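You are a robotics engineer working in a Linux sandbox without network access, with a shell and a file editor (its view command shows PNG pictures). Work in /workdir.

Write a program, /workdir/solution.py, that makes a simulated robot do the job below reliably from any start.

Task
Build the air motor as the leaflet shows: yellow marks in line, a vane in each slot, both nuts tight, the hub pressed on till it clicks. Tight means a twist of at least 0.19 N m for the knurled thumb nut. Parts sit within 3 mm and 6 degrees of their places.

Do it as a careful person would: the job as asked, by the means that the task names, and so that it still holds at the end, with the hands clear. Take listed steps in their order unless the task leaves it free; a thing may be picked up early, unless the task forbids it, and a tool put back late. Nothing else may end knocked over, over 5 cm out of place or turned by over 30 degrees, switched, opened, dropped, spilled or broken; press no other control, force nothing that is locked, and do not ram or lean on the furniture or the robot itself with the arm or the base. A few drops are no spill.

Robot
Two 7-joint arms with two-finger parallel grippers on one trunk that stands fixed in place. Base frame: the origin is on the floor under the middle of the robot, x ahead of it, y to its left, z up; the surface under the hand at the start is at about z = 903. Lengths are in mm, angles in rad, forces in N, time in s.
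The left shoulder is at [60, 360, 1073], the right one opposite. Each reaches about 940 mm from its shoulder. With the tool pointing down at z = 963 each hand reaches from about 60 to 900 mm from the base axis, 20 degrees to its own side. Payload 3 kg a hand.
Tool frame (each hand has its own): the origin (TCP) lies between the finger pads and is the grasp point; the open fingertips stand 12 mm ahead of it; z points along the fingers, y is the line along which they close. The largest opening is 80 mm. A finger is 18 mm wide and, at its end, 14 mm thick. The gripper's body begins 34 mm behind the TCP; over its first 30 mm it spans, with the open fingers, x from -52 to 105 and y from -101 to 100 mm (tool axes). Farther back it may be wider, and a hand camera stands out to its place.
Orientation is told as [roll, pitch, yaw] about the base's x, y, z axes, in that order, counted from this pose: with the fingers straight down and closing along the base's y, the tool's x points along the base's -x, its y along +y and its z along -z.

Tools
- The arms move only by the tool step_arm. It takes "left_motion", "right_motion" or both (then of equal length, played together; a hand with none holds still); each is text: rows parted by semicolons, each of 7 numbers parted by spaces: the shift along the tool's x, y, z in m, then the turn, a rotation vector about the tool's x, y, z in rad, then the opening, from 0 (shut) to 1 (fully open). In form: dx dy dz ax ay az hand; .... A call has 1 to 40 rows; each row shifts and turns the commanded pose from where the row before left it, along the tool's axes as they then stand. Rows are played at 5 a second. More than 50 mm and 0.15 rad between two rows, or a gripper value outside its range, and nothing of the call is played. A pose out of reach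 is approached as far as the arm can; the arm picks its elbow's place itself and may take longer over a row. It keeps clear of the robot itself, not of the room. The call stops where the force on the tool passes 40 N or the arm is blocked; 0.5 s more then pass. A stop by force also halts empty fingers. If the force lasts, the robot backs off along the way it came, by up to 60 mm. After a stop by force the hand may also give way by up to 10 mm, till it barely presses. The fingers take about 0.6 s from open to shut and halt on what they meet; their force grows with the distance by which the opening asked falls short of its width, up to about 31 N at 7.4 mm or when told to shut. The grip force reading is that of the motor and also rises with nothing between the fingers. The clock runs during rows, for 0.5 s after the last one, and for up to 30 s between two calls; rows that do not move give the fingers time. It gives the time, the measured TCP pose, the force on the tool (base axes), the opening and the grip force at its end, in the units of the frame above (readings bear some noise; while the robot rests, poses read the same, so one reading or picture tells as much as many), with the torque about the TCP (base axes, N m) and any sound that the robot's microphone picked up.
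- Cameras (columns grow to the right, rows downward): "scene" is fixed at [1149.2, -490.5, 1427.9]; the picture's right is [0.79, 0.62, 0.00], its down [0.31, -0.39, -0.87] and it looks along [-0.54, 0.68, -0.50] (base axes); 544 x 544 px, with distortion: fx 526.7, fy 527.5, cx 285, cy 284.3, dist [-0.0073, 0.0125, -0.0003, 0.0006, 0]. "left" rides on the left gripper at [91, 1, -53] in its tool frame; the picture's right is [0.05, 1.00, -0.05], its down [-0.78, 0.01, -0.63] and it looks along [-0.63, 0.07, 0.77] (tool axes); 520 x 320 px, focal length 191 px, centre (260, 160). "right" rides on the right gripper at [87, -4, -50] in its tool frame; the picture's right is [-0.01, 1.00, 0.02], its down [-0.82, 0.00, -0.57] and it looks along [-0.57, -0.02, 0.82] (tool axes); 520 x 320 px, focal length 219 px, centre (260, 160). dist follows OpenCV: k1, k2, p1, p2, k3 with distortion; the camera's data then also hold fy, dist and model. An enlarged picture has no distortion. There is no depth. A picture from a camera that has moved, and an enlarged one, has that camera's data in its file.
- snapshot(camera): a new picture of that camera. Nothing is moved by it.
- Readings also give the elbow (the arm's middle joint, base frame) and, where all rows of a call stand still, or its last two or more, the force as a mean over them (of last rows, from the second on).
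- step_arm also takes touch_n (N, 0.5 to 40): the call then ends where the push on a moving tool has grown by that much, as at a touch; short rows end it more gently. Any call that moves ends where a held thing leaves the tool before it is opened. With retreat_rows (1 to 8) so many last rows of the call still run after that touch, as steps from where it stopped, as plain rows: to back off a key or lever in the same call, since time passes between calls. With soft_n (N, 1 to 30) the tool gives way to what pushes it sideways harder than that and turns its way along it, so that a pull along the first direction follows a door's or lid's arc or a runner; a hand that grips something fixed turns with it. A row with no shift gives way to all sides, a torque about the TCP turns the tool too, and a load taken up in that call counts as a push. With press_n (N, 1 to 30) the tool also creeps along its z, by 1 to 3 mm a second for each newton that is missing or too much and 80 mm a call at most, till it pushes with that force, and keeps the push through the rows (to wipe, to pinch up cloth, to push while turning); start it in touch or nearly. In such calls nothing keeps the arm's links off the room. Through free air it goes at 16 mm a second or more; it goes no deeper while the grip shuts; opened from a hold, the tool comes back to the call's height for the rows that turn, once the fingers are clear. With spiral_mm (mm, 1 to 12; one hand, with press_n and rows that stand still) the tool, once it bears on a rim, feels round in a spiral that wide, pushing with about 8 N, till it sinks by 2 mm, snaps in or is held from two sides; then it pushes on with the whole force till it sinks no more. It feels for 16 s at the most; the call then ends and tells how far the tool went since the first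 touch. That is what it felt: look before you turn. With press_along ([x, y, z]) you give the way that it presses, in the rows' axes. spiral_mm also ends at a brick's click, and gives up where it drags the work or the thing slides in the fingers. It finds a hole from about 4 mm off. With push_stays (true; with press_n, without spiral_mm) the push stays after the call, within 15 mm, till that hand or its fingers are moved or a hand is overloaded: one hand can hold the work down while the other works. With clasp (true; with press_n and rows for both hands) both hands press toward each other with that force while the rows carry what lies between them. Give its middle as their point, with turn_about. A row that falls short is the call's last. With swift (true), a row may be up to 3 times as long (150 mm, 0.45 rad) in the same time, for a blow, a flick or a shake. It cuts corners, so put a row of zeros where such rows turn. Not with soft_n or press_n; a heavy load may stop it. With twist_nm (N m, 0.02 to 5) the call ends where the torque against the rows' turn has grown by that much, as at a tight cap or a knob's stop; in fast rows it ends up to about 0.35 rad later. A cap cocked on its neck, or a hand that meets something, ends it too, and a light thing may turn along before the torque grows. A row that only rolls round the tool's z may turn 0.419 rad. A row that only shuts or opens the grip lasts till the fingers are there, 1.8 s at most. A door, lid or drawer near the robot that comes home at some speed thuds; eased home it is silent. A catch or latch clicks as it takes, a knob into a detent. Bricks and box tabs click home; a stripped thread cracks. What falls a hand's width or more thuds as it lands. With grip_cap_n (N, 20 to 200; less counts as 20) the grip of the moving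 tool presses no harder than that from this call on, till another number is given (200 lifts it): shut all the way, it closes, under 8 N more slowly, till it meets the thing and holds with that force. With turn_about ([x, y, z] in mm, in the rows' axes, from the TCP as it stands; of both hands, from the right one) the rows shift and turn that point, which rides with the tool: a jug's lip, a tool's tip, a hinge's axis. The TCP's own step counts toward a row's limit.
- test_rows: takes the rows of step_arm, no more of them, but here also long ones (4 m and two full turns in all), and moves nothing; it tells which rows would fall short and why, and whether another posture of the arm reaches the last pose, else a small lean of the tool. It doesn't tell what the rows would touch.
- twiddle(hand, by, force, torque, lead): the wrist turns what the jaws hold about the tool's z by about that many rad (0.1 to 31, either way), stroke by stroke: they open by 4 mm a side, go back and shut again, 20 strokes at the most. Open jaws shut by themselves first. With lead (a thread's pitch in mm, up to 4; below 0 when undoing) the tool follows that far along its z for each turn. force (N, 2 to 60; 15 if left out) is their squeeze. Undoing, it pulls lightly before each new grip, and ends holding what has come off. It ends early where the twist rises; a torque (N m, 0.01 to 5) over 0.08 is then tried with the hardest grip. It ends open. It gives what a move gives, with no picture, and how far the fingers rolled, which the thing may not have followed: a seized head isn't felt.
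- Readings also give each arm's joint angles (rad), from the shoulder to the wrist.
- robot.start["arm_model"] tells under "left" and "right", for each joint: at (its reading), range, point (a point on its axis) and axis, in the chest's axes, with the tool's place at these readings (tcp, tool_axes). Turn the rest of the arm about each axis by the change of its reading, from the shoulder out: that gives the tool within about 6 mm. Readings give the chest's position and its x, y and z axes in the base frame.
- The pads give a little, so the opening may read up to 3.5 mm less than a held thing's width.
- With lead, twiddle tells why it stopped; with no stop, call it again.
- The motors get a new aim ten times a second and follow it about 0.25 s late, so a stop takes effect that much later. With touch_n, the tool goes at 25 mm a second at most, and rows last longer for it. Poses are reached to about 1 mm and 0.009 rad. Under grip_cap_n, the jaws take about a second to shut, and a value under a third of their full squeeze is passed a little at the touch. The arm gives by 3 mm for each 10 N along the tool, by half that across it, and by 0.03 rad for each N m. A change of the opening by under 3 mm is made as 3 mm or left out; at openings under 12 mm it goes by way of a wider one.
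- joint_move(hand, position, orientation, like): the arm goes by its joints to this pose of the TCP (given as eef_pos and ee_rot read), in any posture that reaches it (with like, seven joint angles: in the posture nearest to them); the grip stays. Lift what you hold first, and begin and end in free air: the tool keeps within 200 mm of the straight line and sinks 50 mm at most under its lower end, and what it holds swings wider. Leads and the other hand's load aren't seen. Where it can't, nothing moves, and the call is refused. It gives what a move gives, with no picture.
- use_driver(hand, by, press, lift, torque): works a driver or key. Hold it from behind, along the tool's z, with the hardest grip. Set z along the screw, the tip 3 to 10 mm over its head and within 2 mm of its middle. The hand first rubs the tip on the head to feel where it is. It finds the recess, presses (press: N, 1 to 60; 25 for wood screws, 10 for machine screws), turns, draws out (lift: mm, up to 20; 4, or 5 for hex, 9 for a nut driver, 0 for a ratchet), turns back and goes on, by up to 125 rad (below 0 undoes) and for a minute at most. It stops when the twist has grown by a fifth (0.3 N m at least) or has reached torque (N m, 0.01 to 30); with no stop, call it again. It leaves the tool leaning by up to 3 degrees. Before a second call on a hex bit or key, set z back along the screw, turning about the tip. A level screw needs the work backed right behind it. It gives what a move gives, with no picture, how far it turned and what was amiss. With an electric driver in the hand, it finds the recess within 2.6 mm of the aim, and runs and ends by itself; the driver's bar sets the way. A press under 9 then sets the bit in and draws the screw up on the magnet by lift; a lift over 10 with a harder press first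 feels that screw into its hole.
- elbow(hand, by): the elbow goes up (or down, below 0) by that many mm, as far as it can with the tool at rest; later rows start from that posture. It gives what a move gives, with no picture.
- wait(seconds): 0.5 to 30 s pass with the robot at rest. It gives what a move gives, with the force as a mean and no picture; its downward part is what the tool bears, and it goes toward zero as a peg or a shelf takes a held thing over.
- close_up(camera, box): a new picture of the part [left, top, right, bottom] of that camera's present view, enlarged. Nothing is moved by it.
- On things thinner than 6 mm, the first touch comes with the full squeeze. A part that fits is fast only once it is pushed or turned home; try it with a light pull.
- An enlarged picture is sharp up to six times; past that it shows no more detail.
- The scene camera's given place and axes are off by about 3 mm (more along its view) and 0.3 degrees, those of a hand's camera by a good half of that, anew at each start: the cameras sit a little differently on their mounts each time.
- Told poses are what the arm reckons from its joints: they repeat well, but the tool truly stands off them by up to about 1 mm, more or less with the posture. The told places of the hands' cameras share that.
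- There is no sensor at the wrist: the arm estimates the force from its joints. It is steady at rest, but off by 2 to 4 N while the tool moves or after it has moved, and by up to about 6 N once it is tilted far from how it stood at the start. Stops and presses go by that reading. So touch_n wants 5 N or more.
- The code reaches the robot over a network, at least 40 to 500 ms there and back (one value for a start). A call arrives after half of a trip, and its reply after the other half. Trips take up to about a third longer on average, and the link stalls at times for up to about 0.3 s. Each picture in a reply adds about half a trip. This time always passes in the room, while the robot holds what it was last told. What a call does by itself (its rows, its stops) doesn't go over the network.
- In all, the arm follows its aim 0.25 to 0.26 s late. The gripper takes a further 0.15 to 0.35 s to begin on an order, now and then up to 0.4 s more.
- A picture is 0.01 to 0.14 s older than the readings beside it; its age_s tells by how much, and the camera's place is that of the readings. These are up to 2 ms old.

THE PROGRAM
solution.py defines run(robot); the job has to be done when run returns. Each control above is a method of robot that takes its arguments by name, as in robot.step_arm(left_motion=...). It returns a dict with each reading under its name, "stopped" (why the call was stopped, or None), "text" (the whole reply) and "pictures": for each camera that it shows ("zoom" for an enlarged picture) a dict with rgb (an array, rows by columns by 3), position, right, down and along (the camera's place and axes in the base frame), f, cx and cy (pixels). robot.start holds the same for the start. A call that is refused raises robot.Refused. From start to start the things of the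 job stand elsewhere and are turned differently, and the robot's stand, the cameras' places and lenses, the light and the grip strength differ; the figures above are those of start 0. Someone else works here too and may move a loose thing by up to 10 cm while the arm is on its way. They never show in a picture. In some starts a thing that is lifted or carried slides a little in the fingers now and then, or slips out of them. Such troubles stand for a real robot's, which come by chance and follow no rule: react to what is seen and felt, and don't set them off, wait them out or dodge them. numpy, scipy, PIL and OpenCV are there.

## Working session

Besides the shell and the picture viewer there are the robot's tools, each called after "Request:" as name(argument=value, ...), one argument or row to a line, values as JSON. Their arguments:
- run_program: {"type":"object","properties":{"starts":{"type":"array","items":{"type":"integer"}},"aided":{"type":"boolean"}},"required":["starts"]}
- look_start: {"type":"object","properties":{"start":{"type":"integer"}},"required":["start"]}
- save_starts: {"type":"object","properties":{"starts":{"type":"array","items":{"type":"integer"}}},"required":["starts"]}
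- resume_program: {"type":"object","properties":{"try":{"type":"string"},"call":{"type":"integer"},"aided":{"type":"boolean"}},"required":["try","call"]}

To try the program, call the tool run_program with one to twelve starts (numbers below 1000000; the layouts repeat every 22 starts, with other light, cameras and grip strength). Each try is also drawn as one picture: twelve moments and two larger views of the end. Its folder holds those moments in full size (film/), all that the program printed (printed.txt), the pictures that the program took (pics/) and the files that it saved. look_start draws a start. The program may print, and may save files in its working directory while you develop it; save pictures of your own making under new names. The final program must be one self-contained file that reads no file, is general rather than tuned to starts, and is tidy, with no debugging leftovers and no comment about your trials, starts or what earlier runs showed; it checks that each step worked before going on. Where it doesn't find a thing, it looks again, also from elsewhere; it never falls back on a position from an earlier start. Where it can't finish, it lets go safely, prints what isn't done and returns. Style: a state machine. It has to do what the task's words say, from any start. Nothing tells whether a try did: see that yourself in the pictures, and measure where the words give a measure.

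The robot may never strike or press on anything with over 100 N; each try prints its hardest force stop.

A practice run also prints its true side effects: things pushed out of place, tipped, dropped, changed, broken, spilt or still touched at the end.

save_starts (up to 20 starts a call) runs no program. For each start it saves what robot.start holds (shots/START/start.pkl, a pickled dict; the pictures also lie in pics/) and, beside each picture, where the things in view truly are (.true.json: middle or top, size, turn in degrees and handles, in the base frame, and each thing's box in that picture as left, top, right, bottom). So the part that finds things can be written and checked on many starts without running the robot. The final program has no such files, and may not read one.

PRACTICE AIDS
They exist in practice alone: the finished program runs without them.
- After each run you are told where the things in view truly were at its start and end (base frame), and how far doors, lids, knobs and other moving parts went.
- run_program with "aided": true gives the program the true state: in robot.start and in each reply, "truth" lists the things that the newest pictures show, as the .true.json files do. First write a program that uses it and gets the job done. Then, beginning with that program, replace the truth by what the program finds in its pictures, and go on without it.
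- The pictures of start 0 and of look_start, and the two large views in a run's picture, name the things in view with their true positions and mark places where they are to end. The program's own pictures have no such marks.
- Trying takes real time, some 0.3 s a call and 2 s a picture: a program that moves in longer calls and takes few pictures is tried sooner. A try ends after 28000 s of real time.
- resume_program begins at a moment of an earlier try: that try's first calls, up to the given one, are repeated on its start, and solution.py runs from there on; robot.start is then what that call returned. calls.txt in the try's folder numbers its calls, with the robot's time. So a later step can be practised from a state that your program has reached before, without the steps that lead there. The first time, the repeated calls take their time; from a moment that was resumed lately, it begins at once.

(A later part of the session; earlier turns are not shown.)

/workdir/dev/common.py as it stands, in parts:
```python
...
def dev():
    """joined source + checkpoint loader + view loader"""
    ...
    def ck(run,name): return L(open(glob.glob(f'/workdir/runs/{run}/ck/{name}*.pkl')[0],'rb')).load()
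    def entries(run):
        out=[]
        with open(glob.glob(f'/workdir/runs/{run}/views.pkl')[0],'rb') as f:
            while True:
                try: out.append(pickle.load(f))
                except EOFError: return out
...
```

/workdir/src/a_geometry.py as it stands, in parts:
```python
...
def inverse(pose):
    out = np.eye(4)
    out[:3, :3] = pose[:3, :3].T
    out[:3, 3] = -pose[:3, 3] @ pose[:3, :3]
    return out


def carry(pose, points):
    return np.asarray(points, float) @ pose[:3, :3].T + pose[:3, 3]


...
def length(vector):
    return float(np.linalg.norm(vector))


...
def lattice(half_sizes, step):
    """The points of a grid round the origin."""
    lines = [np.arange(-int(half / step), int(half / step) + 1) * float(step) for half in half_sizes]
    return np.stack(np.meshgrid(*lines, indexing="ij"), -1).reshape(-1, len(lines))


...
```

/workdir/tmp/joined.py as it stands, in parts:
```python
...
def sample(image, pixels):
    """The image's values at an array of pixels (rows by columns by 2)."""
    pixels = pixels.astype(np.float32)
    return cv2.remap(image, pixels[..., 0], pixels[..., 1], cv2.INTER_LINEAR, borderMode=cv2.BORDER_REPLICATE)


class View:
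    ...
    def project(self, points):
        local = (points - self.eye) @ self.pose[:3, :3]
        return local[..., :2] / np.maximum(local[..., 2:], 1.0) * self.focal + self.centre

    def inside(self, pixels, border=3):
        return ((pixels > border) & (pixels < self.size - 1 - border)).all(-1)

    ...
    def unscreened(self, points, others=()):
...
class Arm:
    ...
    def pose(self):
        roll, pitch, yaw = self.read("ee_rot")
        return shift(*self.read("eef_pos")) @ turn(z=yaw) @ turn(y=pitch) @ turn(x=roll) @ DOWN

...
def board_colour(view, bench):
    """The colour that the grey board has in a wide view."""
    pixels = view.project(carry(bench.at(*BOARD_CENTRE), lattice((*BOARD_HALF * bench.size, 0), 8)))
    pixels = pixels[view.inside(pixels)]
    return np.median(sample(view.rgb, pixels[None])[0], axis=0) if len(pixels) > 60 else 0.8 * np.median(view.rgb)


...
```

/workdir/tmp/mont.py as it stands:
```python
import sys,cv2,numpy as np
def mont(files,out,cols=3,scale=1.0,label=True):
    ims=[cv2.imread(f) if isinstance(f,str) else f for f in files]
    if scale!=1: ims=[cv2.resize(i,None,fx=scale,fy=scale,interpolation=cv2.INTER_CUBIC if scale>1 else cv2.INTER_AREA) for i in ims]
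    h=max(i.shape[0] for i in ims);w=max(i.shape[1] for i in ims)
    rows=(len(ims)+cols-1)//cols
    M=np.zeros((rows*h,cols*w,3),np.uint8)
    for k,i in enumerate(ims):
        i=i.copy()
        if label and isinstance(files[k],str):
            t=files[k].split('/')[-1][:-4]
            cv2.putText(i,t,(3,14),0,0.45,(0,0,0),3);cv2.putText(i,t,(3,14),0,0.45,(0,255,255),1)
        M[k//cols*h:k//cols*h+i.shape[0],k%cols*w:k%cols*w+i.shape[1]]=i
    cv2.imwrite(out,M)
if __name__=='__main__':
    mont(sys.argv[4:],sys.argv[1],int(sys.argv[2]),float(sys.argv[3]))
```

```bash
cd /workdir && cat runs/014_start6/log.txt | cut -c1-260 | head -220
```

```text
== rise (lower bearing) call 0 cpu 1
  #1 3s step l 10r  p[ 519.8  190.5 1290.3] F[-1.1  0.9 -1. ] T[ 0.02 -0.07  0.04] w80.1 q[0.04 1.72 0.35] 
  fit001 calibrate [] sup 0.74 d[ 0.34 -0.35 -0.19] r[ 0.02 -0.01 -0.02] at[ 520.35  190.96 1289.32] tilt 180.0
  #3 7s step r 12r  p[ 520.4 -189.8 1289.7] F[-0.3  0.3 -0.5] T[-0.05 -0.04  0.06] w80.1 q[0.19 1.72 0.33] 
  fit002 calibrate [] sup 0.77 d[-0.39 -0.22  0.15] r[ 0.04 -0.   -0.04] at[ 519.88 -191.13 1288.51] tilt 179.8
== find_base (lower bearing) call 4 cpu 1
  #7 16s step l 14r  p[ 400.   449.9 1290. ] F[-0.3 -0.3  0. ] T[0.2  0.16 0.2 ] w80.1 q[-0.25  2.08 -0.09] 
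  #8 20s step r 16r  p[ 735.9 -348.8 1075.4] F[0.3 1.1 0.8] T[-0.07  0.02  0.12] w80.1 q[0.03 1.51 0.55] 
  #10 23s step r 8r  p[ 694.6 -215.7 1075.7] F[ 1.1 -0.3  0.4] T[ 0.21  0.01 -0.01] w80.1 q[0.12 1.63 0.51] 
  #12 28s step r 13r  p[ 674.4 -117.9 1075.1] F[-0.3 -0.7 -0.5] T[ 0.21 -0.21  0.08] w80.1 q[ 0.32  1.59 -0.59] 
  fit003 find_base ['base'] sup 0.71 d[-0.23  0.21 -1.03] r[ 0.   -0.   -0.32] at[ 733.34 -225.27  951.83] tilt 0.0 size 1.0125
== survey (lower bearing) call 13 cpu 7
== inspect (lower bearing) call 13 cpu 7
  #14 31s step r 7r  p[ 725.6  -62.3 1005.6] F[0.2 0.  0.7] T[ 0.03 -0.01  0.04] w80.1 q[ 0.3   1.31 -0.53] 
  #16 35s step r 8r  p[ 608.3  -67.3 1005.9] F[0.6 0.  0.9] T[0.09 0.09 0.16] w80.1 q[ 0.34  1.87 -0.48] 
  fit004 refine ['bearing'] sup 0.95 d[0.49 0.08 0.11] r[ 0.12 -0.02  1.12] at[652.49 -81.92 916.11] tilt 0.1
== plan (lower bearing) call 17 cpu 8
  plan 0.5s right cost 0.79 grip 0.20 at[-0.    0.   15.73] z[ 0.  0. -1.] pick 0.02 z[ 0.  0. -1.] x[-0.64 -0.77 -0.  ]
== grasp (lower bearing) call 17 cpu 8
  #18 38s step r 6r  p[652.8 -82.1 967.5] F[ 0.5 -0.3  1.5] T[ 0.1  -0.06  0.16] w80.1 q[ 0.29  1.76 -0.35] 
  fit005 grasp ['bearing'] sup 0.98 d[ 0.06 -0.16 -0.14] r[-0.28  0.14  0.01] at[652.55 -82.09 915.96] tilt 0.2
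  #20 40s step r 4r  p[652.7 -82.1 967.7] F[ 0.4 -0.2  1.5] T[ 0.1  -0.06  0.17] w40.9 q[ 0.29  1.76 -0.35] 
  #21 42s step r 4r  p[652.8 -82.  957.7] F[ 1.5 -0.5  1.6] T[0.16 0.08 0.2 ] w40.9 q[ 0.29  1.76 -0.34] 
  #22 45s step r 12r {'touch_n': 8.0} p[652.4 -81.9 927.3] F[0.8 0.2 0.2] T[0.06 0.04 0.22] w40.9 q[ 0.28  1.78 -0.33] 
  #23 47s step r 4r  p[652.4 -81.9 927.6] F[0.6 1.4 0.4] T[-0.05 -0.01  0.18] w25.8 q[ 0.27  1.78 -0.33] 
  #24 50s step r 7r  p[652.7 -82.1 957.8] F[ 0.1 -0.1  0.6] T[-0.01 -0.02 -0.16] w25.8 q[ 0.28  1.76 -0.34] 
== carry (lower bearing) call 24 cpu 8
  fit006 measure_held ['bearing'] sup 0.97 d[-0.47 -0.02  0.02] r[-0.17 -0.46 -0.06] at[652.99 -81.83 945.88] tilt 0.1
  #26 54s step r 13r  p[ 732.9 -226.2  965.1] F[-0.3  0.2  0.7] T[ 0.07 -0.08  0.12] w25.8 q[ 0.18  1.61 -0.41] 
== lower (lower bearing) call 26 cpu 9
  fit007 measure_held ['bearing'] sup 0.89 d[-0.36  0.16 -0.25] r[ 0.08 -0.06 -0.08] at[ 733.33 -225.67  953.32] tilt 0.2
  fit008 lower ['base'] sup 0.78 d[-0.26  0.57  0.51] r[ 0.   -0.    0.03] at[ 733.09 -224.7   952.93] tilt 0.0
  #29 56s step r 3r  p[ 732.6 -225.7  962.5] F[ 0.2 -0.2  1.1] T[ 0.09 -0.09  0.19] w25.8 q[ 0.18  1.61 -0.41] 
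  #30 58s step r 7r {'touch_n': 8.0} p[ 733.  -224.9  949.7] F[-0.4  0.8  3.1] T[ 0.   -0.12  0.25] w25.8 q[ 0.18  1.61 -0.41] 
left 1.2367718955084683 [0.02 0.66 1.24]
  #32 61s step r 3r  p[ 733.1 -225.3  948.3] F[0.3 0.  0.5] T[ 0.1  -0.08  0.25] w33.6 q[ 0.18  1.61 -0.41] 
  #33 63s step r 7r  p[ 732.8 -225.2  978.1] F[ 0.7 -0.3  0.3] T[ 0.16 -0.01 -0.08] w33.6 q[ 0.19  1.59 -0.42] 
== press (lower bearing) call 33 cpu 9
  #34 65s step r 7r  p[ 733.6 -225.5  973.5] F[0.5 0.3 0.5] T[0.06 0.03 0.15] w15.7 q[ 0.18  1.6  -0.42] 
  #35 70s step r 23r {'touch_n': 12} p[ 733.6 -225.1  952.5] F[0.5 0.3 1.1] T[ 0.1  -0.09  0.18] w15.7 q[ 0.18  1.62 -0.41] stopped in row 21 (right hand): touch
  #36 72s step r 9r {'touch_n': 12} p[ 733.2 -225.1  952.5] F[-0.1 -0.4  1.1] T[ 0.2  -0.11  0.19] w15.7 q[ 0.18  1.62 -0.41] stopped in row 7 (right hand): touch
pressed 5.162574593948307
  #37 75s step r 7r  p[ 733.2 -224.7  992.2] F[ 0.4 -0.1 -0.2] T[ 0.07 -0.01 -0.11] w15.7 q[ 0.19  1.58 -0.42] 
== check (lower bearing) call 37 cpu 9
  #38 78s step r 9r  p[ 806.9 -245.7 1025.4] F[0.6 0.2 0.8] T[-0.06 -0.03  0.04] w80.1 q[ 0.14  1.08 -0.33] 
  #40 81s step r 8r  p[ 703.2 -191.1 1025.3] F[ 0.5 -0.1  0.2] T[ 0.13 -0.05  0.17] w80.1 q[ 0.18  1.64 -0.22] 
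  fit009 check ['bearing'] sup 0.00 d[0. 0. 0.] r[0. 0. 0.] at[ 732.34 -226.27  929.5 ] tilt 0.0
CHECK lower bearing 0.0 [-1. -1. -2.] 0.0
== inspect (rotor) call 41 cpu 10
  #42 86s step r 16r  p[ 768.  -148.7 1033.5] F[ 0.1 -0.6  0.1] T[ 0.07 -0.11  0.09] w80.1 q[-0.05  1.19  1.32] 
  #44 90s step r 15r  p[ 756.7  -40.3 1033.9] F[0.3 0.1 0.6] T[ 0.14 -0.14  0.1 ] w80.1 q[ 0.2   0.94 -0.04] 
  fit010 refine ['rotor'] sup 0.75 d[-0.32 -0.47  0.83] r[ 0.2  -0.24 -0.41] at[787.88 -74.27 942.43] tilt 0.3
  fit011 refine ['rotor'] sup 0.75 d[-0.01 -0.    0.01] r[ 0.   -0.01  0.01] at[787.87 -74.27 942.44] tilt 0.3
== plan (rotor) call 45 cpu 11
  plan 0.6s right cost 0.10 grip 0.00 at[-0.    0.   64.15] z[ 0.  0. -1.] pick 0.07 z[ 0.  0. -1.] x[-0.89 -0.45 -0.01]
== grasp (rotor) call 45 cpu 12
  #46 94s step r 5r  p[ 787.5  -74.3 1008.4] F[ 0.2  0.3 -0.4] T[ 0.06 -0.08  0.11] w80.1 q[ 0.17  0.84 -0.04] 
  fit012 grasp ['rotor'] sup 0.82 d[ 0.14  0.35 -0.03] r[-0.23  0.05 -0.25] at[788.01 -73.92 942.41] tilt 0.2
  #48 97s step r 5r  p[ 787.9  -74.8 1008.4] F[-0.3 -0.1 -0.7] T[ 0.07 -0.08  0.11] w24.4 q[ 0.17  0.84 -0.04] 
  #49 98s step r 4r  p[788.7 -74.  998.3] F[ 0.6  0.3 -0.2] T[ 0.08 -0.01  0.1 ] w24.4 q[ 0.17  0.85 -0.04] 
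  #50 102s step r 12r {'touch_n': 8.0} p[787.9 -73.8 968.2] F[0.2 1.3 0.4] T[-0.02  0.03  0.28] w24.4 q[ 0.17  0.93 -0.03] 
  #51 104s step r 3r  p[787.9 -73.7 968.3] F[0.2 1.3 0.5] T[-0.01  0.03  0.29] w11.5 q[ 0.17  0.93 -0.03] 
  #52 106s step r 7r  p[788.2 -73.9 997.5] F[ 0.3  1.1 -2.4] T[ 0.03 -0.01 -0.05] w11.5 q[ 0.17  0.86 -0.04] 
== carry (rotor) call 52 cpu 12
  fit013 measure_held ['rotor'] sup 0.82 d[-0.43 -0.23 -0.1 ] r[ 0.07  0.71 -0.6 ] at[788.81 -73.86 971.79] tilt 0.4
  #54 110s step r 15r  p[ 733.1 -225.6 1013.8] F[ 0.4  0.  -3.5] T[ 0.13 -0.01  0.1 ] w11.5 q[0.11 1.57 0.08] 
== lower (rotor) call 54 cpu 12
  fit014 measure_held ['rotor'] sup 0.79 d[-0.12  0.22  0.03] r[ 0.08  0.54 -0.01] at[ 733.7  -225.13  987.78] tilt 0.4
  fit015 lower ['base'] sup 0.81 d[-0.06  0.4  -0.01] r[-0.    0.    0.14] at[ 733.29 -224.87  952.41] tilt 0.0
  #57 113s step r 3r  p[ 732.8 -225.8 1010.4] F[ 0.1  0.6 -2.5] T[ 0.03 -0.03  0.18] w11.5 q[0.11 1.59 0.09] 
  #58 116s step r 10r {'touch_n': 8.0} p[ 733.  -225.5  996. ] F[0.1 0.8 3.2] T[0.08 0.07 0.34] w11.5 q[0.1  1.61 0.09] 
left 3.5726140193427227 [ 0.47 -0.    3.57]
  #59 133s step r 6r {'press_n': 10, 'press_along': [0.02, -0.0, 1.0], 'spiral_mm': 3} p[ 733.5 -224.9  991.9] F[-2.4 -3.4  5.9] T[-0.25  0.14  0.04] w11.2 q[0.1  1.6  0.11] the right tool went since the first touch: [0.5, 0.4, -4.0]
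left -0.5273859806573
  #61 135s step r 3r  p[ 733.5 -224.9  991.9] F[0.4 1.8 0.4] T[-0.06 -0.06  0.03] w19.3 q[0.1  1.6  0.11] 
  #62 138s step r 7r  p[ 733.2 -222.2 1017.8] F[ 0.1 -0.2  0.7] T[ 0.21 -0.14 -0.07] w19.3 q[0.11 1.58 0.09] 
== check (rotor) call 62 cpu 12
  #63 140s step r 7r  p[ 787.7 -277.1 1091. ] F[0.5 0.6 0.4] T[ 0.04 -0.07  0.07] w80.1 q[0.06 1.11 0.13] 
  #65 143s step r 8r  p[ 724.8 -178.  1091.7] F[0.2 0.5 0.5] T[ 0.23 -0.05  0.13] w80.1 q[0.1  1.41 0.3 ] 
  fit016 check ['rotor'] sup 0.71 d[-0.01  0.34  0.02] r[-0.02 -0.26  2.38] at[ 732.33 -224.93  967.22] tilt 0.3
CHECK rotor 0.7055876808096163 [-0.83  0.33  1.02] 0.2632067301487975
== inspect (cylinder) call 66 cpu 13
  #67 147s step r 9r  p[ 764.7  -62.1 1012.7] F[0.2 0.1 1.6] T[0.16 0.   0.18] w80.1 q[0.04 1.   0.94] 
  #69 151s step r 11r  p[ 714.9   45.8 1013.1] F[0.6 0.6 0.5] T[ 0.1  -0.04  0.08] w80.1 q[0.21 0.96 0.09] 
  fit017 refine ['cylinder'] sup 0.91 d[ 0.43 -0.44 -0.02] r[ 0.01 -0.24 -0.61] at[744.43  10.76 923.78] tilt 0.2
== plan (cylinder) call 70 cpu 14
  plan 0.9s right cost 1.64 grip 0.20 at[ 0.   -0.   43.15] z[-0.  0. -1.] pick 1.23 z[ 0.09  0.19 -0.98] x[-0.9   0.43 -0.  ]
== grasp (cylinder) call 70 cpu 15
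  #71 156s step r 14r  p[744.6   9.3 985.8] F[-0.3  0.7  1. ] T[ 0.   -0.11  0.13] w80.1 q[0.11 1.26 0.89] 
  fit018 grasp ['cylinder'] sup 0.86 d[ 0.08 -0.5   0.34] r[0.11 0.08 0.14] at[744.51  10.25 924.12] tilt 0.2
  #73 158s step r 3r  p[744.5   9.5 985.9] F[-0.3  0.7  0.9] T[ 0.   -0.11  0.13] w71.1 q[0.11 1.26 0.89] 
  #74 160s step r 3r  p[744.1   9.4 976.8] F[0.8 0.2 0.9] T[ 0.07 -0.01  0.24] w71.1 q[0.11 1.28 0.89] 
  #75 163s step r 12r {'touch_n': 8.0} p[744.6   9.3 947.1] F[-0.5  0.3  0.9] T[ 0.08 -0.14  0.28] w71.1 q[0.11 1.3  0.88] 
  #76 166s step r 5r  p[744.1   9.2 946.6] F[ 0.7 -0.1  0.6] T[0.14 0.24 0.24] w55.4 q[0.11 1.3  0.88] 
  #77 168s step r 7r  p[744.    9.4 977. ] F[ 0.5  0.6 -3.2] T[ 0.1  -0.1  -0.08] w55.2 q[0.11 1.28 0.89] 
== carry (cylinder) call 77 cpu 15
  fit019 measure_held ['cylinder'] sup 0.31 d[-0.66 -0.92 -0.16] r[-1.67 -0.04 -0.21] at[746.46  12.79 953.62] tilt 13.9
  #79 174s step r 23r  p[ 732.1 -225.2 1056. ] F[ 0.2  0.2 -3.7] T[0.06 0.1  0.16] w55.2 q[ 0.29  1.52 -1.09] 
== lower (cylinder) call 79 cpu 15
  fit020 measure_held ['cylinder'] sup 0.33 d[-0.58 -0.29 -0.21] r[ 1.67 -0.05  0.24] at[ 734.04 -224.26 1032.45] tilt 1.6
  fit021 lower ['base'] sup 0.63 d[-0.62  0.82 -0.02] r[ 0.    0.   -0.06] at[ 732.73 -224.45  952.4 ] tilt 0.0
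  fit022 lower ['rotor'] sup 0.00 d[0. 0. 0.] r[0. 0. 0.] at[ 732.33 -224.93  967.22] tilt 0.3
  #82 176s step r 3r  p[ 732.8 -225.6 1053.6] F[ 0.4  0.7 -3.4] T[0.   0.03 0.15] w55.2 q[ 0.29  1.5  -1.1 ] 
  #83 179s step r 38r {'touch_n': 8.0} p[ 732.2 -226.1 1043.2] F[-0.2  0.6 -2.4] T[0.08 0.   0.2 ] w55.2 q[ 0.29  1.52 -1.1 ] stopped in row 9 (right hand): touch
  #84 181s step r 40r {'touch_n': 8.0} p[ 732.2 -226.1 1043.2] F[ 0.1  0.9 -2. ] T[0.07 0.   0.19] w55.2 q[ 0.29  1.52 -1.1 ] stopped in row 5 (right hand): touch
left 64.58762518255787 [ 0.    0.02 64.59]
  #85 187s step r 6r {'press_n': 10, 'press_along': [-0.0, -0.0, 1.0], 'spiral_mm': 3} p[ 730.2 -224.  1028.9] F[ 2.2  0.2 -1.7] T[0.12 0.05 0.26] w54.3 q[ 0.29  1.52 -1.09] the right tool went since the first touch: [-1.9, 1.9, -14.3] / stopped in row 6 (righ
left 50.28762518255792
  #87 190s step r 3r  p[ 730.3 -224.  1029.2] F[-0.6  0.2  1.2] T[ 0.11 -0.11  0.16] w61.3 q[ 0.29  1.52 -1.09] 
  #88 192s step r 7r  p[ 730.5 -224.3 1059.2] F[-0.2 -0.4  0.9] T[ 0.07 -0.08 -0.03] w61.3 q[ 0.29  1.48 -1.1 ] 
== check (cylinder) call 88 cpu 16
  #89 194s step r 8r  p[ 798.9 -186.9 1064.3] F[1.5 0.4 0. ] T[0.05 0.07 0.13] w80.1 q[ 0.26  0.94 -1.01] 
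  #91 198s step r 10r  p[ 686.8 -222.2 1064.8] F[ 0.2  1.  -0.2] T[ 0.14 -0.01  0.1 ] w80.1 q[ 0.29  1.7  -1.03] 
  fit023 check ['cylinder'] sup 0.90 d[-0.48 -0.06 -0.14] r[-0.32 -0.1   0.18] at[ 732.87 -224.33  955.56] tilt 0.3
CHECK cylinder 0.8958673561710612 [-0.44  0.84  0.86] 0.33397686895212164
  fit024 refine ['rotor'] sup 0.60 d[ 0.98  0.4  -0.48] r[ 0.3  -0.65 -0.08] at[ 733.31 -224.53  966.74] tilt 1.0
  fit025 refine ['rotor'] sup 0.61 d[0.04 0.03 0.01] r[ 0.03 -0.08 -0.05] at[ 733.36 -224.49  966.75] tilt 1.0
== inspect (vane 1) call 92 cpu 17
  #93 202s step r 9r  p[ 682.5  -69.6 1014.6] F[0.3 0.8 0.7] T[-0.01 -0.06  0.17] w80.1 q[ 0.36  1.55 -1.03] 
  #95 205s step r 8r  p[ 581.8 -121.1 1014.1] F[0.6 0.5 0.1] T[0.16 0.01 0.05] w80.1 q[ 0.36  2.05 -0.84] 
  fit026 refine ['vane'] sup 0.87 d[ 0.33  0.02 -0.54] r[ 0.22 -0.29 -1.25] at[ 628.33 -123.98  924.66] tilt 0.4
== plan (vane 1) call 96 cpu 18
  plan 0.5s right cost 0.48 grip 0.00 at[ 3.4   0.   40.97] z[ 0.  0. -1.] pick 0.03 z[ 0.01  0.   -1.  ] x[ 0.05 -1.   -0.  ]
== grasp (vane 1) call 96 cpu 18
  #97 209s step r 7r  p[ 628.9 -121.   986.9] F[ 1.1 -0.3  0.8] T[ 0.14 -0.02  0.06] w80.1 q[ 0.36  1.91 -1.13] 
  fit027 grasp ['vane'] sup 0.94 d[-0.2   0.03  0.  ] r[-0.03 -0.01  0.03] at[ 628.13 -123.95  924.66] tilt 0.4
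  #99 211s step r 5r  p[ 628.7 -121.   987. ] F[ 1.1 -0.3  0.8] T[ 0.13 -0.02  0.06] w15.1 q[ 0.36  1.91 -1.13] 
  #100 213s step r 3r  p[ 628.2 -120.3  977.1] F[0.7 1.  0.2] T[ 0.02 -0.03  0.12] w15.1 q[ 0.35  1.92 -1.13] 
  #101 216s step r 13r {'touch_n': 8.0} p[ 627.9 -120.5  947.2] F[0.8 0.6 1.6] T[ 0.04 -0.08  0.15] w15.1 q[ 0.34  1.94 -1.11] 
  #102 218s step r 3r  p[ 627.8 -120.5  947.2] F[-0.3  0.2  1.3] T[ 0.09 -0.2   0.16] w2.8 q[ 0.35  1.94 -1.12] 
  #103 220s step r 7r  p[ 628.  -120.3  976.9] F[ 0.4  0.  -0.1] T[ 0.13  0.   -0.16] w2.8 q[ 0.35  1.92 -1.13] 
== carry (vane 1) call 103 cpu 18
  fit028 measure_held ['vane'] sup 0.94 d[ 0.59 -0.28  0.01] r[ 0.05 -0.25  0.38] at[ 628.6  -124.17  954.64] tilt 0.6
  #105 227s step r 25r  p[ 747.7 -234.7 1028.8] F[0.9 0.3 1.2] T[0.16 0.   0.16] w2.8 q[-0.01  1.47  0.76] 
== lower (vane 1) call 105 cpu 18
  fit029 measure_held ['vane'] sup 0.96 d[ 0.42 -0.25  0.13] r[ 0.3   1.96 -0.07] at[ 743.94 -232.44 1006.47] tilt 1.7
  fit030 lower ['base'] sup 0.74 d[-0.18 -0.25 -0.16] r[-0.  0.  0.] at[ 733.16 -225.52  952.26] tilt 0.0
  fit031 lower ['rotor'] sup 0.66 d[-0.06 -0.64 -0.  ] r[0. 0. 0.] at[ 733.3  -225.14  966.75] tilt 1.0
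  fit032 lower ['cylinder'] sup 0.93 d[-0.19  0.25 -0.03] r[-0.    0.    0.11] at[ 733.15 -225.02  954.67] tilt 0.0
  #108 229s step r 3r  p[ 747.8 -235.3 1026.6] F[0.5 0.3 0.8] T[0.05 0.02 0.11] w2.8 q[-0.01  1.5   0.77] 
  #109 232s step r 20r {'touch_n': 8.0} p[ 748.1 -235.1 1016.3] F[0.2 1.4 1.5] T[-0.07 -0.03  0.21] w2.8 q[-0.01  1.51  0.77] stopped in row 9 (right hand): touch
  #110 234s step r 20r {'touch_n': 8.0} p[ 748.1 -235.  1016.3] F[-0.1  0.7  1.1] T[-0.01 -0.07  0.18] w2.8 q[-0.01  1.51  0.77] stopped in row 5 (right hand): touch
left 29.495187406097898 [ 0.2   0.19 29.5 ]
  #111 251s step r 6r {'press_n': 10, 'press_along': [0.03, -0.01, 1.0], 'spiral_mm': 3} p[ 748.4 -231.7 1015.6] F[-1.3 -1.2  8.7] T[0.09 0.03 0.09] w2.8 q[-0.02  1.51  0.8 ] the right tool went since the first touch: [0.4, 3.4, -0.6]
left 28.795187406097966
  #113 254s step r 3r  p[ 748.4 -231.9 1015.6] F[ 0.3 -0.9  0.1] T[ 0.08 -0.09  0.08] w12.9 q[-0.02  1.51  0.8 ] 
  #114 256s step r 6r  p[ 748.2 -231.8 1040.4] F[ 0.5  0.9 -0.2] T[ 0.11 -0.1  -0.03] w12.9 q[-0.01  1.48  0.78] 
== check (vane 1) call 114 cpu 19
  #115 258s step r 6r  p[ 745.2 -307.1 1058.7] F[0.4 0.6 0.1] T[0.05 0.05 0.02] w79.5 q[-0.07  1.48  0.84] 
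  #117 261s step r 8r  p[ 759.4 -187.  1059.5] F[-0.1  0.6  0.9] T[ 0.09 -0.16  0.  ] w79.5 q[0.01 1.28 0.78] 
  fit033 check ['vane'] sup 0.00 d[0. 0. 0.] r[0. 0. 0.] at[ 743.63 -233.88  952.17] tilt 0.0
CHECK vane 1 0.0 [-1. -1. -2.] 0.0
  fit034 refine ['rotor'] sup 0.83 d[ 0.04 -0.99 -0.09] r[-0.65  0.49 -0.15] at[ 733.4  -225.48  966.67] tilt 0.6
  fit035 refine ['rotor'] sup 0.84 d[-0. -0.  0.] r[-0.    0.01 -0.03] at[ 733.4  -225.48  966.67] tilt 0.6
== inspect (vane 2) call 118 cpu 20
  #119 266s step r 10r  p[ 634.8 -254.3 1011. ] F[0.3 0.  1.2] T[ 0.17 -0.03  0.15] w79.5 q[-0.01  2.01  0.7 ] 
  #121 269s step r 8r  p[ 617.4 -135.  1012. ] F[0.3 0.7 1.1] T[-0.01 -0.03  0.03] w79.5 q[0.1  1.94 0.66] 
  fit036 refine ['vane'] sup 0.86 d[-0.42  0.44  0.37] r[-0.12 -0.14 -1.16] at[ 615.78 -181.56  924.37] tilt 0.2
== plan (vane 2) call 122 cpu 21
  plan 0.8s right cost 1.41 grip 0.00 at[ 3.4   0.   40.97] z[ 0.  0. -1.] pick 0.19 z[ 0. -0. -1.] x[-0.43 -0.91  0.  ]
== grasp (vane 2) call 122 cpu 21
  #123 274s step r 16r  p[ 617.3 -177.4  984.7] F[ 0.7  0.  -0.2] T[0.2  0.08 0.17] w79.5 q[ 0.19  2.03 -0.77] 
  fit037 grasp ['vane'] sup 0.92 d[0.27 0.44 0.03] r[-0.05 -0.11  0.83] at[ 616.05 -181.12  924.4 ] tilt 0.3
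  #125 277s step r 5r  p[ 617.3 -177.4  984.8] F[ 0.6  0.  -0.1] T[0.19 0.08 0.17] w14.6 q[ 0.19  2.03 -0.77] 
  #126 279s step r 3r  p[ 618.  -176.7  974.8] F[0.9 0.5 1.1] T[0.09 0.04 0.15] w14.6 q[ 0.2   2.04 -0.79] 
  #127 282s step r 12r {'touch_n': 8.0} p[ 617.5 -176.9  945.6] F[-0.2  0.2  0.4] T[ 0.09 -0.09  0.16] w14.6 q[ 0.19  2.06 -0.77] 
  #128 284s step r 3r  p[ 617.5 -176.9  945.7] F[-0.1  0.3  0.4] T[ 0.08 -0.09  0.17] w2.8 q[ 0.19  2.06 -0.77] 
  #129 286s step r 7r  p[ 617.5 -177.   975.8] F[ 1.2  1.4 -0.8] T[-0.01  0.   -0.16] w2.8 q[ 0.2   2.04 -0.78] 
== carry (vane 2) call 129 cpu 22
  fit038 measure_held ['vane'] sup 0.91 d[ 0.6  -0.05 -0.06] r[ 0.5  -0.36  0.31] at[ 615.95 -180.81  953.64] tilt 0.8
  #131 290s step r 12r  p[ 739.5 -208.3 1028.1] F[0.3 1.2 0.9] T[-0.08  0.01  0.15] w2.8 q[ 0.17  1.47 -0.98] 
== lower (vane 2) call 131 cpu 22
  fit039 measure_held ['vane'] sup 0.94 d[ 0.06 -0.09 -0.12] r[-0.06  0.63  0.02] at[ 738.12 -212.27 1006.24] tilt 0.7
  fit040 lower ['base'] sup 0.63 d[-0.54  0.84  0.09] r[-0.   -0.    0.15] at[ 732.8  -224.43  952.51] tilt 0.0
  fit041 lower ['rotor'] sup 0.61 d[-0.47  0.45  0.04] r[-0.  0. -0.] at[ 732.93 -225.03  966.71] tilt 0.6
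  fit042 lower ['cylinder'] sup 0.87 d[-0.15  0.69  0.31] r[ 0.   -0.   -0.02] at[ 733.19 -224.58  955.01] tilt 0.0
  #134 292s step r 3r  p[ 739.4 -208.  1025.3] F[0.8 1.6 1. ] T[-0.12  0.    0.21] w2.8 q[ 0.17  1.48 -0.98] 
  #135 295s step r 20r {'touch_n': 8.0} p[ 739.3 -208.  1014.5] F[0.8 0.8 0.7] T[-0.05  0.04  0.24] w2.8 q[ 0.17  1.5  -0.98] stopped in row 9 (right hand): touch
  #136 297s step r 19r {'touch_n': 8.0} p[ 739.3 -207.9 1014.5] F[0.5 1.  0.7] T[-0.06 -0.01  0.21] w2.8 q[ 0.17  1.5  -0.98] stopped in row 5 (right hand): touch
left 28.150460542017527 [ 0.14  0.79 28.15]
  #137 314s step r 6r {'press_n': 10, 'press_along': [0.01, -0.01, 1.0], 'spiral_mm': 3} p[ 740.7 -211.3 1014. ] F[2.3 2.1 8.1] T[ 0.16 -0.03  0.1 ] w2.8 q[ 0.18  1.51 -0.99] the right tool went since the first touch: [1.3, -3.0, -0.4]
left 27.650460542017527
  #139 317s step r 3r  p[ 740.7 -211.  1014. ] F[-0.1  0.   1.1] T[ 0.16 -0.09  0.1 ] w12.9 q[ 0.18  1.51 -0.99] 
  #140 319s step r 7r  p[ 739.4 -212.7 1038.9] F[0.5 0.2 0.1] T[ 0.09  0.06 -0.01] w12.9 q[ 0.18  1.47 -1.  ] 
== check (vane 2) call 140 cpu 22
  #141 322s step r 8r  p[ 791.  -161.2 1058.5] F[ 0.9  0.9 -0.2] T[-0.11  0.06  0.24] w79.8 q[ 0.22  0.97 -1.26] 
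  #143 325s step r 9r  p[ 693.2 -224.8 1059.6] F[1.  1.  0.8] T[-0.02  0.02  0.18] w79.8 q[ 0.24  1.68 -1.32] 
  fit043 check ['vane'] sup 0.00 d[0. 0. 0.] r[0. 0. 0.] at[ 736.81 -213.42  952.17] tilt 0.0
CHECK vane 2 0.0 [-1. -1. -2.] 0.0
  fit044 refine ['rotor'] sup 0.83 d[0.09 0.55 0.13] r[ 0.26  0.29 -0.05] at[ 732.29 -224.93  966.8 ] tilt 0.2
  fit045 refine ['rotor'] sup 0.83 d[0. 0. 0.] r[ 0.   -0.01  0.07] at[ 732.29 -224.93  966.81] tilt 0.2
== inspect (vane 3) call 144 cpu 23
  #145 329s step r 6r  p[ 665.3 -185.8 1011.4] F[1.  0.2 1.5] T[ 0.07 -0.01  0.22] w79.8 q[ 0.29  1.83 -1.5 ] 
  #147 332s step r 8r  p[ 582.2 -260.8 1012.1] F[0.5 0.7 0.1] T[0.06 0.   0.07] w79.8 q[ 0.24  2.21 -1.39] 
  fit046 refine ['vane'] sup 0.87 d[ 0.25 -0.51  0.49] r[ 0.   -0.04 -0.08] at[ 627.25 -248.31  924.49] tilt 0.0
== plan (vane 3) call 148 cpu 24
  plan 1.3s right cost 3.36 grip 0.35 at[-4.57  0.   42.9 ] z[ 0.13  0.   -0.99] pick 1.30 z[ 0.17  0.09 -0.98] x[-0.22 -0.97 -0.13]
== grasp (vane 3) call 148 cpu 25
  #149 336s step r 6r  p[ 625.1 -254.9  986.5] F[1.5 1.  0.6] T[0.06 0.15 0.34] w79.8 q[ 0.22  2.22 -1.22] 
  fit047 grasp ['vane'] sup 0.81 d[-0.03 -0.08 -0.02] r[-0.05 -0.08  0.35] at[ 627.22 -248.39  924.47] tilt 0.1
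  #151 339s step r 5r  p[ 625.  -254.9  986.7] F[1.4 1.1 0.6] T[0.05 0.15 0.33] w14.6 q[ 0.22  2.22 -1.22] 
  #152 341s step r 3r  p[ 625.1 -254.   976.6] F[0.3 0.4 0.2] T[ 0.16 -0.02  0.18] w14.6 q[ 0.22  2.23 -1.22] 
  #153 344s step r 12r {'touch_n': 8.0} p[ 625.2 -254.2  947.4] F[-0.5 -0.1  0.8] T[ 0.2  -0.08  0.18] w14.6 q[ 0.22  2.25 -1.21] 
  #154 346s step r 3r  p[ 625.3 -254.2  947.7] F[-0.4  0.5  1.5] T[ 0.15 -0.09  0.1 ] w2.8 q[ 0.22  2.25 -1.21] 
  #155 348s step r 7r  p[ 625.1 -254.2  977.5] F[0.4 0.3 0. ] T[ 0.08  0.11 -0.15] w2.8 q[ 0.22  2.24 -1.22] 
== carry (vane 3) call 155 cpu 25
  fit048 measure_held ['vane'] sup 0.96 d[-1.76 -0.23 -0.24] r[0.69 0.55 0.05] at[ 630.2  -248.9   954.12] tilt 9.1
  #157 352s step r 11r  p[ 724.8 -243.8 1029.3] F[1.  0.9 0.2] T[0.1  0.03 0.16] w2.8 q[ 0.19  1.68 -0.99] 
== lower (vane 3) call 157 cpu 26
  fit049 measure_held ['vane'] sup 0.86 d[-0.24  0.09 -0.03] r[0.16 0.02 0.09] at[ 727.66 -237.56 1005.35] tilt 0.2
  fit050 lower ['base'] sup 0.66 d[-0.53  0.98  0.19] r[ 0.    0.   -0.04] at[ 732.82 -224.29  952.61] tilt 0.0
  fit051 lower ['rotor'] sup 0.69 d[-0.03  0.16 -0.  ] r[-0.  0. -0.] at[ 732.26 -224.77  966.81] tilt 0.2
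  fit052 lower ['cylinder'] sup 0.84 d[-0.47  1.24  0.47] r[ 0.   -0.   -0.08] at[ 732.87 -224.03  955.17] tilt 0.0
  #160 354s step r 3r  p[ 723.9 -244.6 1027.3] F[1.3 1.  0.3] T[0.14 0.08 0.16] w2.8 q[ 0.19  1.68 -0.99] 
  #161 357s step r 20r {'touch_n': 8.0} p[ 724.1 -244.6 1016.6] F[1.5 0.8 1.4] T[0.07 0.02 0.19] w2.8 q[ 0.19  1.7  -0.99] stopped in row 9 (right hand): touch
  #162 358s step r 19r {'touch_n': 8.0} p[ 724.1 -244.6 1016.6] F[1.  0.1 1.1] T[ 0.16 -0.01  0.18] w2.8 q[ 0.19  1.7  -0.99] stopped in row 5 (right hand): touch
left 28.234535321906492 [-0.06 -0.81 28.23]
  #163 376s step r 6r {'press_n': 10, 'press_along': [0.14, -0.01, 0.99], 'spiral_mm': 3} p[ 724.9 -241.1 1016. ] F[-1.5  0.   8.4] T[ 0.01 -0.02  0.07] w2.8 q[ 0.19  1.7  -0.96] the right tool went since the first touch: [0.6, 3.2, -0.7]
left 27.63453532190647
  #165 378s step r 3r  p[ 725.  -241.3 1016. ] F[0.4 0.7 0.8] T[ 0.04 -0.1   0.05] w12.9 q[ 0.2   1.7  -0.96] 
```

View /workdir/start0/pics/000_scene.png

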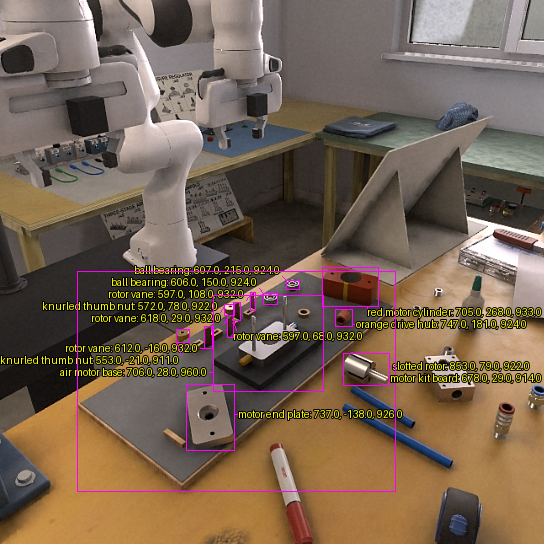

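```bash
cd /workdir && f=runs/014_start6/fits; python3 tmp/mont.py tmp/m.png 3 1.0 $f/019.jpg $f/020.jpg $f/029.jpg $f/031.jpg $f/039.jpg $f/041.jpg $f/049.jpg $f/051.jpg $f/052.jpg; ls runs/014_start6/pics | sed -n 1,200p | grep png | tr '\n' ' '
```

```text
000_left.png 000_right.png 000_scene.png 002_zoom.png 005_zoom.png 006_left.png 007_right.png 011_zoom.png 014_zoom.png 016_zoom.png 019_zoom.png 021_zoom.png 024_zoom.png 031_zoom.png 034_zoom.png 035_zoom.png 038_zoom.png 050_zoom.png 052_zoom.png 055_zoom.png 057_zoom.png 060_zoom.png 067_zoom.png 070_zoom.png 071_zoom.png 076_zoom.png 081_zoom.png 083_zoom.png 085_zoom.png 088_zoom.png 090_zoom.png 097_zoom.png 100_zoom.png 101_zoom.png 107_zoom.png 111_zoom.png 114_zoom.png 116_zoom.png 118_zoom.png 121_zoom.png 128_zoom.png 130_zoom.png 131_zoom.png 138_zoom.png 142_zoom.png 144_zoom.png 147_zoom.png 149_zoom.png 151_zoom.png 158_zoom.png 160_zoom.png 161_zoom.png 168_zoom.png 172_zoom.png 174_zoom.png 176_zoom.png 179_zoom.png 181_zoom.png 187_zoom.png 190_zoom.png 191_zoom.png 197_zoom.png 201_zoom.png 203_zoom.png 205_zoom.png 207_zoom.png 
```

View /workdir/tmp/m.png

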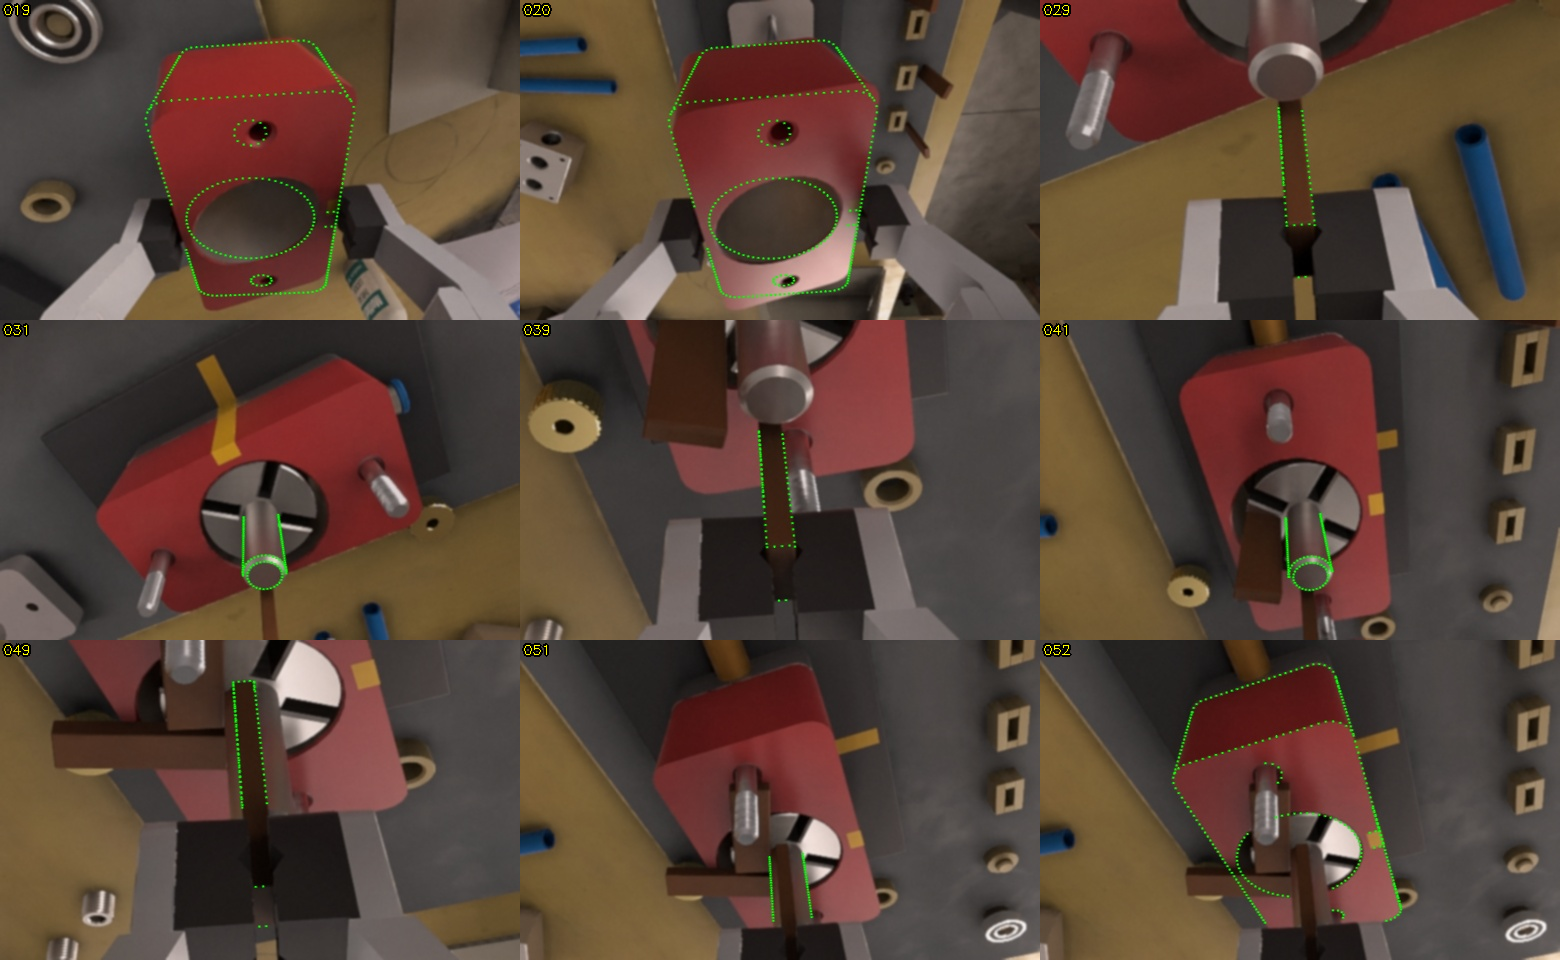

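```bash
cd /workdir && cat > tmp/sv.py <<'E'
import sys; sys.path.insert(0,'/workdir/dev')
from common import *
globals().update(dev())
es=[e for e in entries(sys.argv[1]) if e['state']=='SURVEY']
ims=[cv2.imdecode(e['png'],1)[...,::-1] for e in es]
n=3
rows=[np.hstack(ims[k::n]) for k in range(n)]
cv2.imwrite('tmp/m.png',cv2.resize(np.vstack(rows),None,fx=.7,fy=.7,interpolation=cv2.INTER_AREA))
for e in es[::3]: print(e['hand'],e['pose'][:3,3],e['pose'][:3,2])
E
python3 tmp/sv.py 012_start10; grep -n "short\|reach" runs/014_start1/log.txt | cut -c1-700
```

```text
right [ 562.05 -407.67 1277.27] [ 0.44 -0.05 -0.9 ]
right [ 607.35 -260.4  1276.97] [ 0.44 -0.06 -0.89]
right [ 555.65 -119.77 1278.27] [ 0.44 -0.05 -0.9 ]
left [ 568.61   42.56 1275.64] [ 0.46 -0.04 -0.89]
left [ 551.31  167.58 1275.62] [ 0.46 -0.03 -0.89]
89:  #71 141s step r 18r  p[ 766.4  -43.7 1087.2] F[1.  1.1 0. ] T[-0.11 -0.17  0.1 ] w79.5 q[ 0.42  0.46 -1.93] right hand out of reach, approached as far as the arm can: row 4 (row 4: the arm is stretched; short by 17.0 mm and 0.052 rad)
90:cylinder: the right arm fell short
```

View /workdir/tmp/m.png

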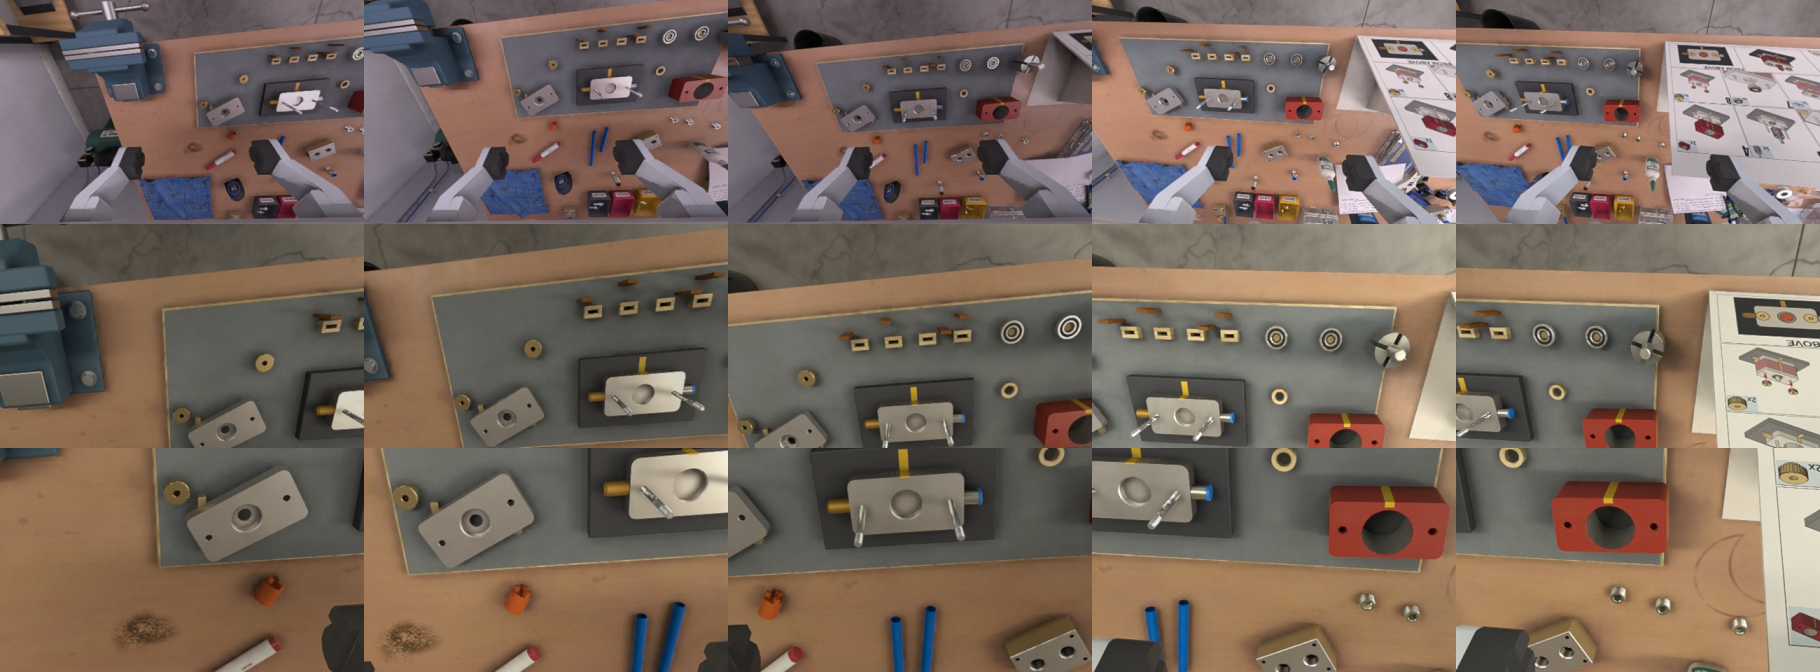

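```bash
cd /workdir && cat > tmp/st.py <<'E'
import sys; sys.path.insert(0,'/workdir/dev')
from common import *
globals().update(dev())
run=sys.argv[1]
es=[e for e in entries(run) if e['state']=='SURVEY']
job=ck(run,'*_inspect'); bench=job.bench
vs=[mkview(e) for e in es]
for v in vs[3:9]: print(board_colour(v,bench).round())
def stereo(views,low,high):
    cloud=[]
    shades=[np.log(v.rgb+12) for v in views]
    shades=[s-cv2.blur(s,(15,15)) for s in shades]
    for view,shade in zip(views,shades):
        energy=view.tensor[...,0]+view.tensor[...,2]
        rows,cols=np.nonzero(energy[::3,::3]>2.5)
        pixels=3.*np.c_[cols,rows]
        rays=np.c_[(pixels-view.centre)/view.focal,np.ones(len(pixels))]@view.pose[:3,:3].T
        keep=view.inside(pixels,6)&(rays[:,2]<-0.2)&view.unscreened(view.eye+200*rays)
        pixels,rays=pixels[keep],rays[keep]
        patch=lattice((4,4),2)
        own=sample(shade,pixels[:,None]+patch); own-=own.mean(1,keepdims=True); own=own.reshape(len(own),-1)
        fan=rays[:,None]+np.c_[patch/view.focal,np.zeros(len(patch))]@view.pose[:3,:3].T
        fan/=-fan[...,2:]
        drops=1/np.linspace(1/(view.eye[2]-low),1/(view.eye[2]-high),NL)
        near=sorted((k for k in range(len(views)) if views[k] is not view),key=lambda k:length(views[k].eye-view.eye))[:3]
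        match=np.zeros((len(near),len(drops),len(pixels)),np.float32)
        for i,k in enumerate(near):
            for j,drop in enumerate(drops):
                seen=views[k].project(view.eye+drop*fan)
                other=sample(shades[k],seen); other-=other.mean(1,keepdims=True); other=other.reshape(len(own),-1)
                match[i,j]=views[k].inside(seen[:,12],4)*2*(own*other).sum(1)/((own**2).sum(1)+(other**2).sum(1)+1e-6)
        match=np.sort(match,0)[-2]
        best=match.argmax(0); top=match.max(0)
        rival=np.where(np.abs(np.arange(len(drops))[:,None]-best)>8,match,-1).max(0)
        ok=(top>0.75)&(rival<top-0.15)
        cloud.append((view.eye+drops[best][:,None]*fan[:,12])[ok])
    return np.vstack(cloud)
NL=160
t=time.time(); c=stereo(vs[::3],bench.table_top-25,bench.table_top+270); print(time.time()-t,len(c))
l=carry(inverse(bench.base.pose),c); h=c[:,2]-bench.table_top
im=np.full((700,1400,3),255,'u1')
for p,z in sorted(zip(l.tolist(),h),key=lambda a:a[1]):
    col=(200,200,200) if z<18 else cv2.applyColorMap(np.uint8([[min(z*1.6,255)]]),cv2.COLORMAP_JET)[0,0].tolist()
    cv2.circle(im,(int(700-p[0]),int(300+p[1])),2,col,-1)
cv2.imwrite('tmp/m.png',im)
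E
python3 tmp/st.py 012_start10
```

```text
[89. 84. 91.]
[87. 86. 80.]
[104. 103.  96.]
[84. 78. 84.]
[97. 95. 87.]
[85. 84. 78.]
18.79016947746277 7563
```

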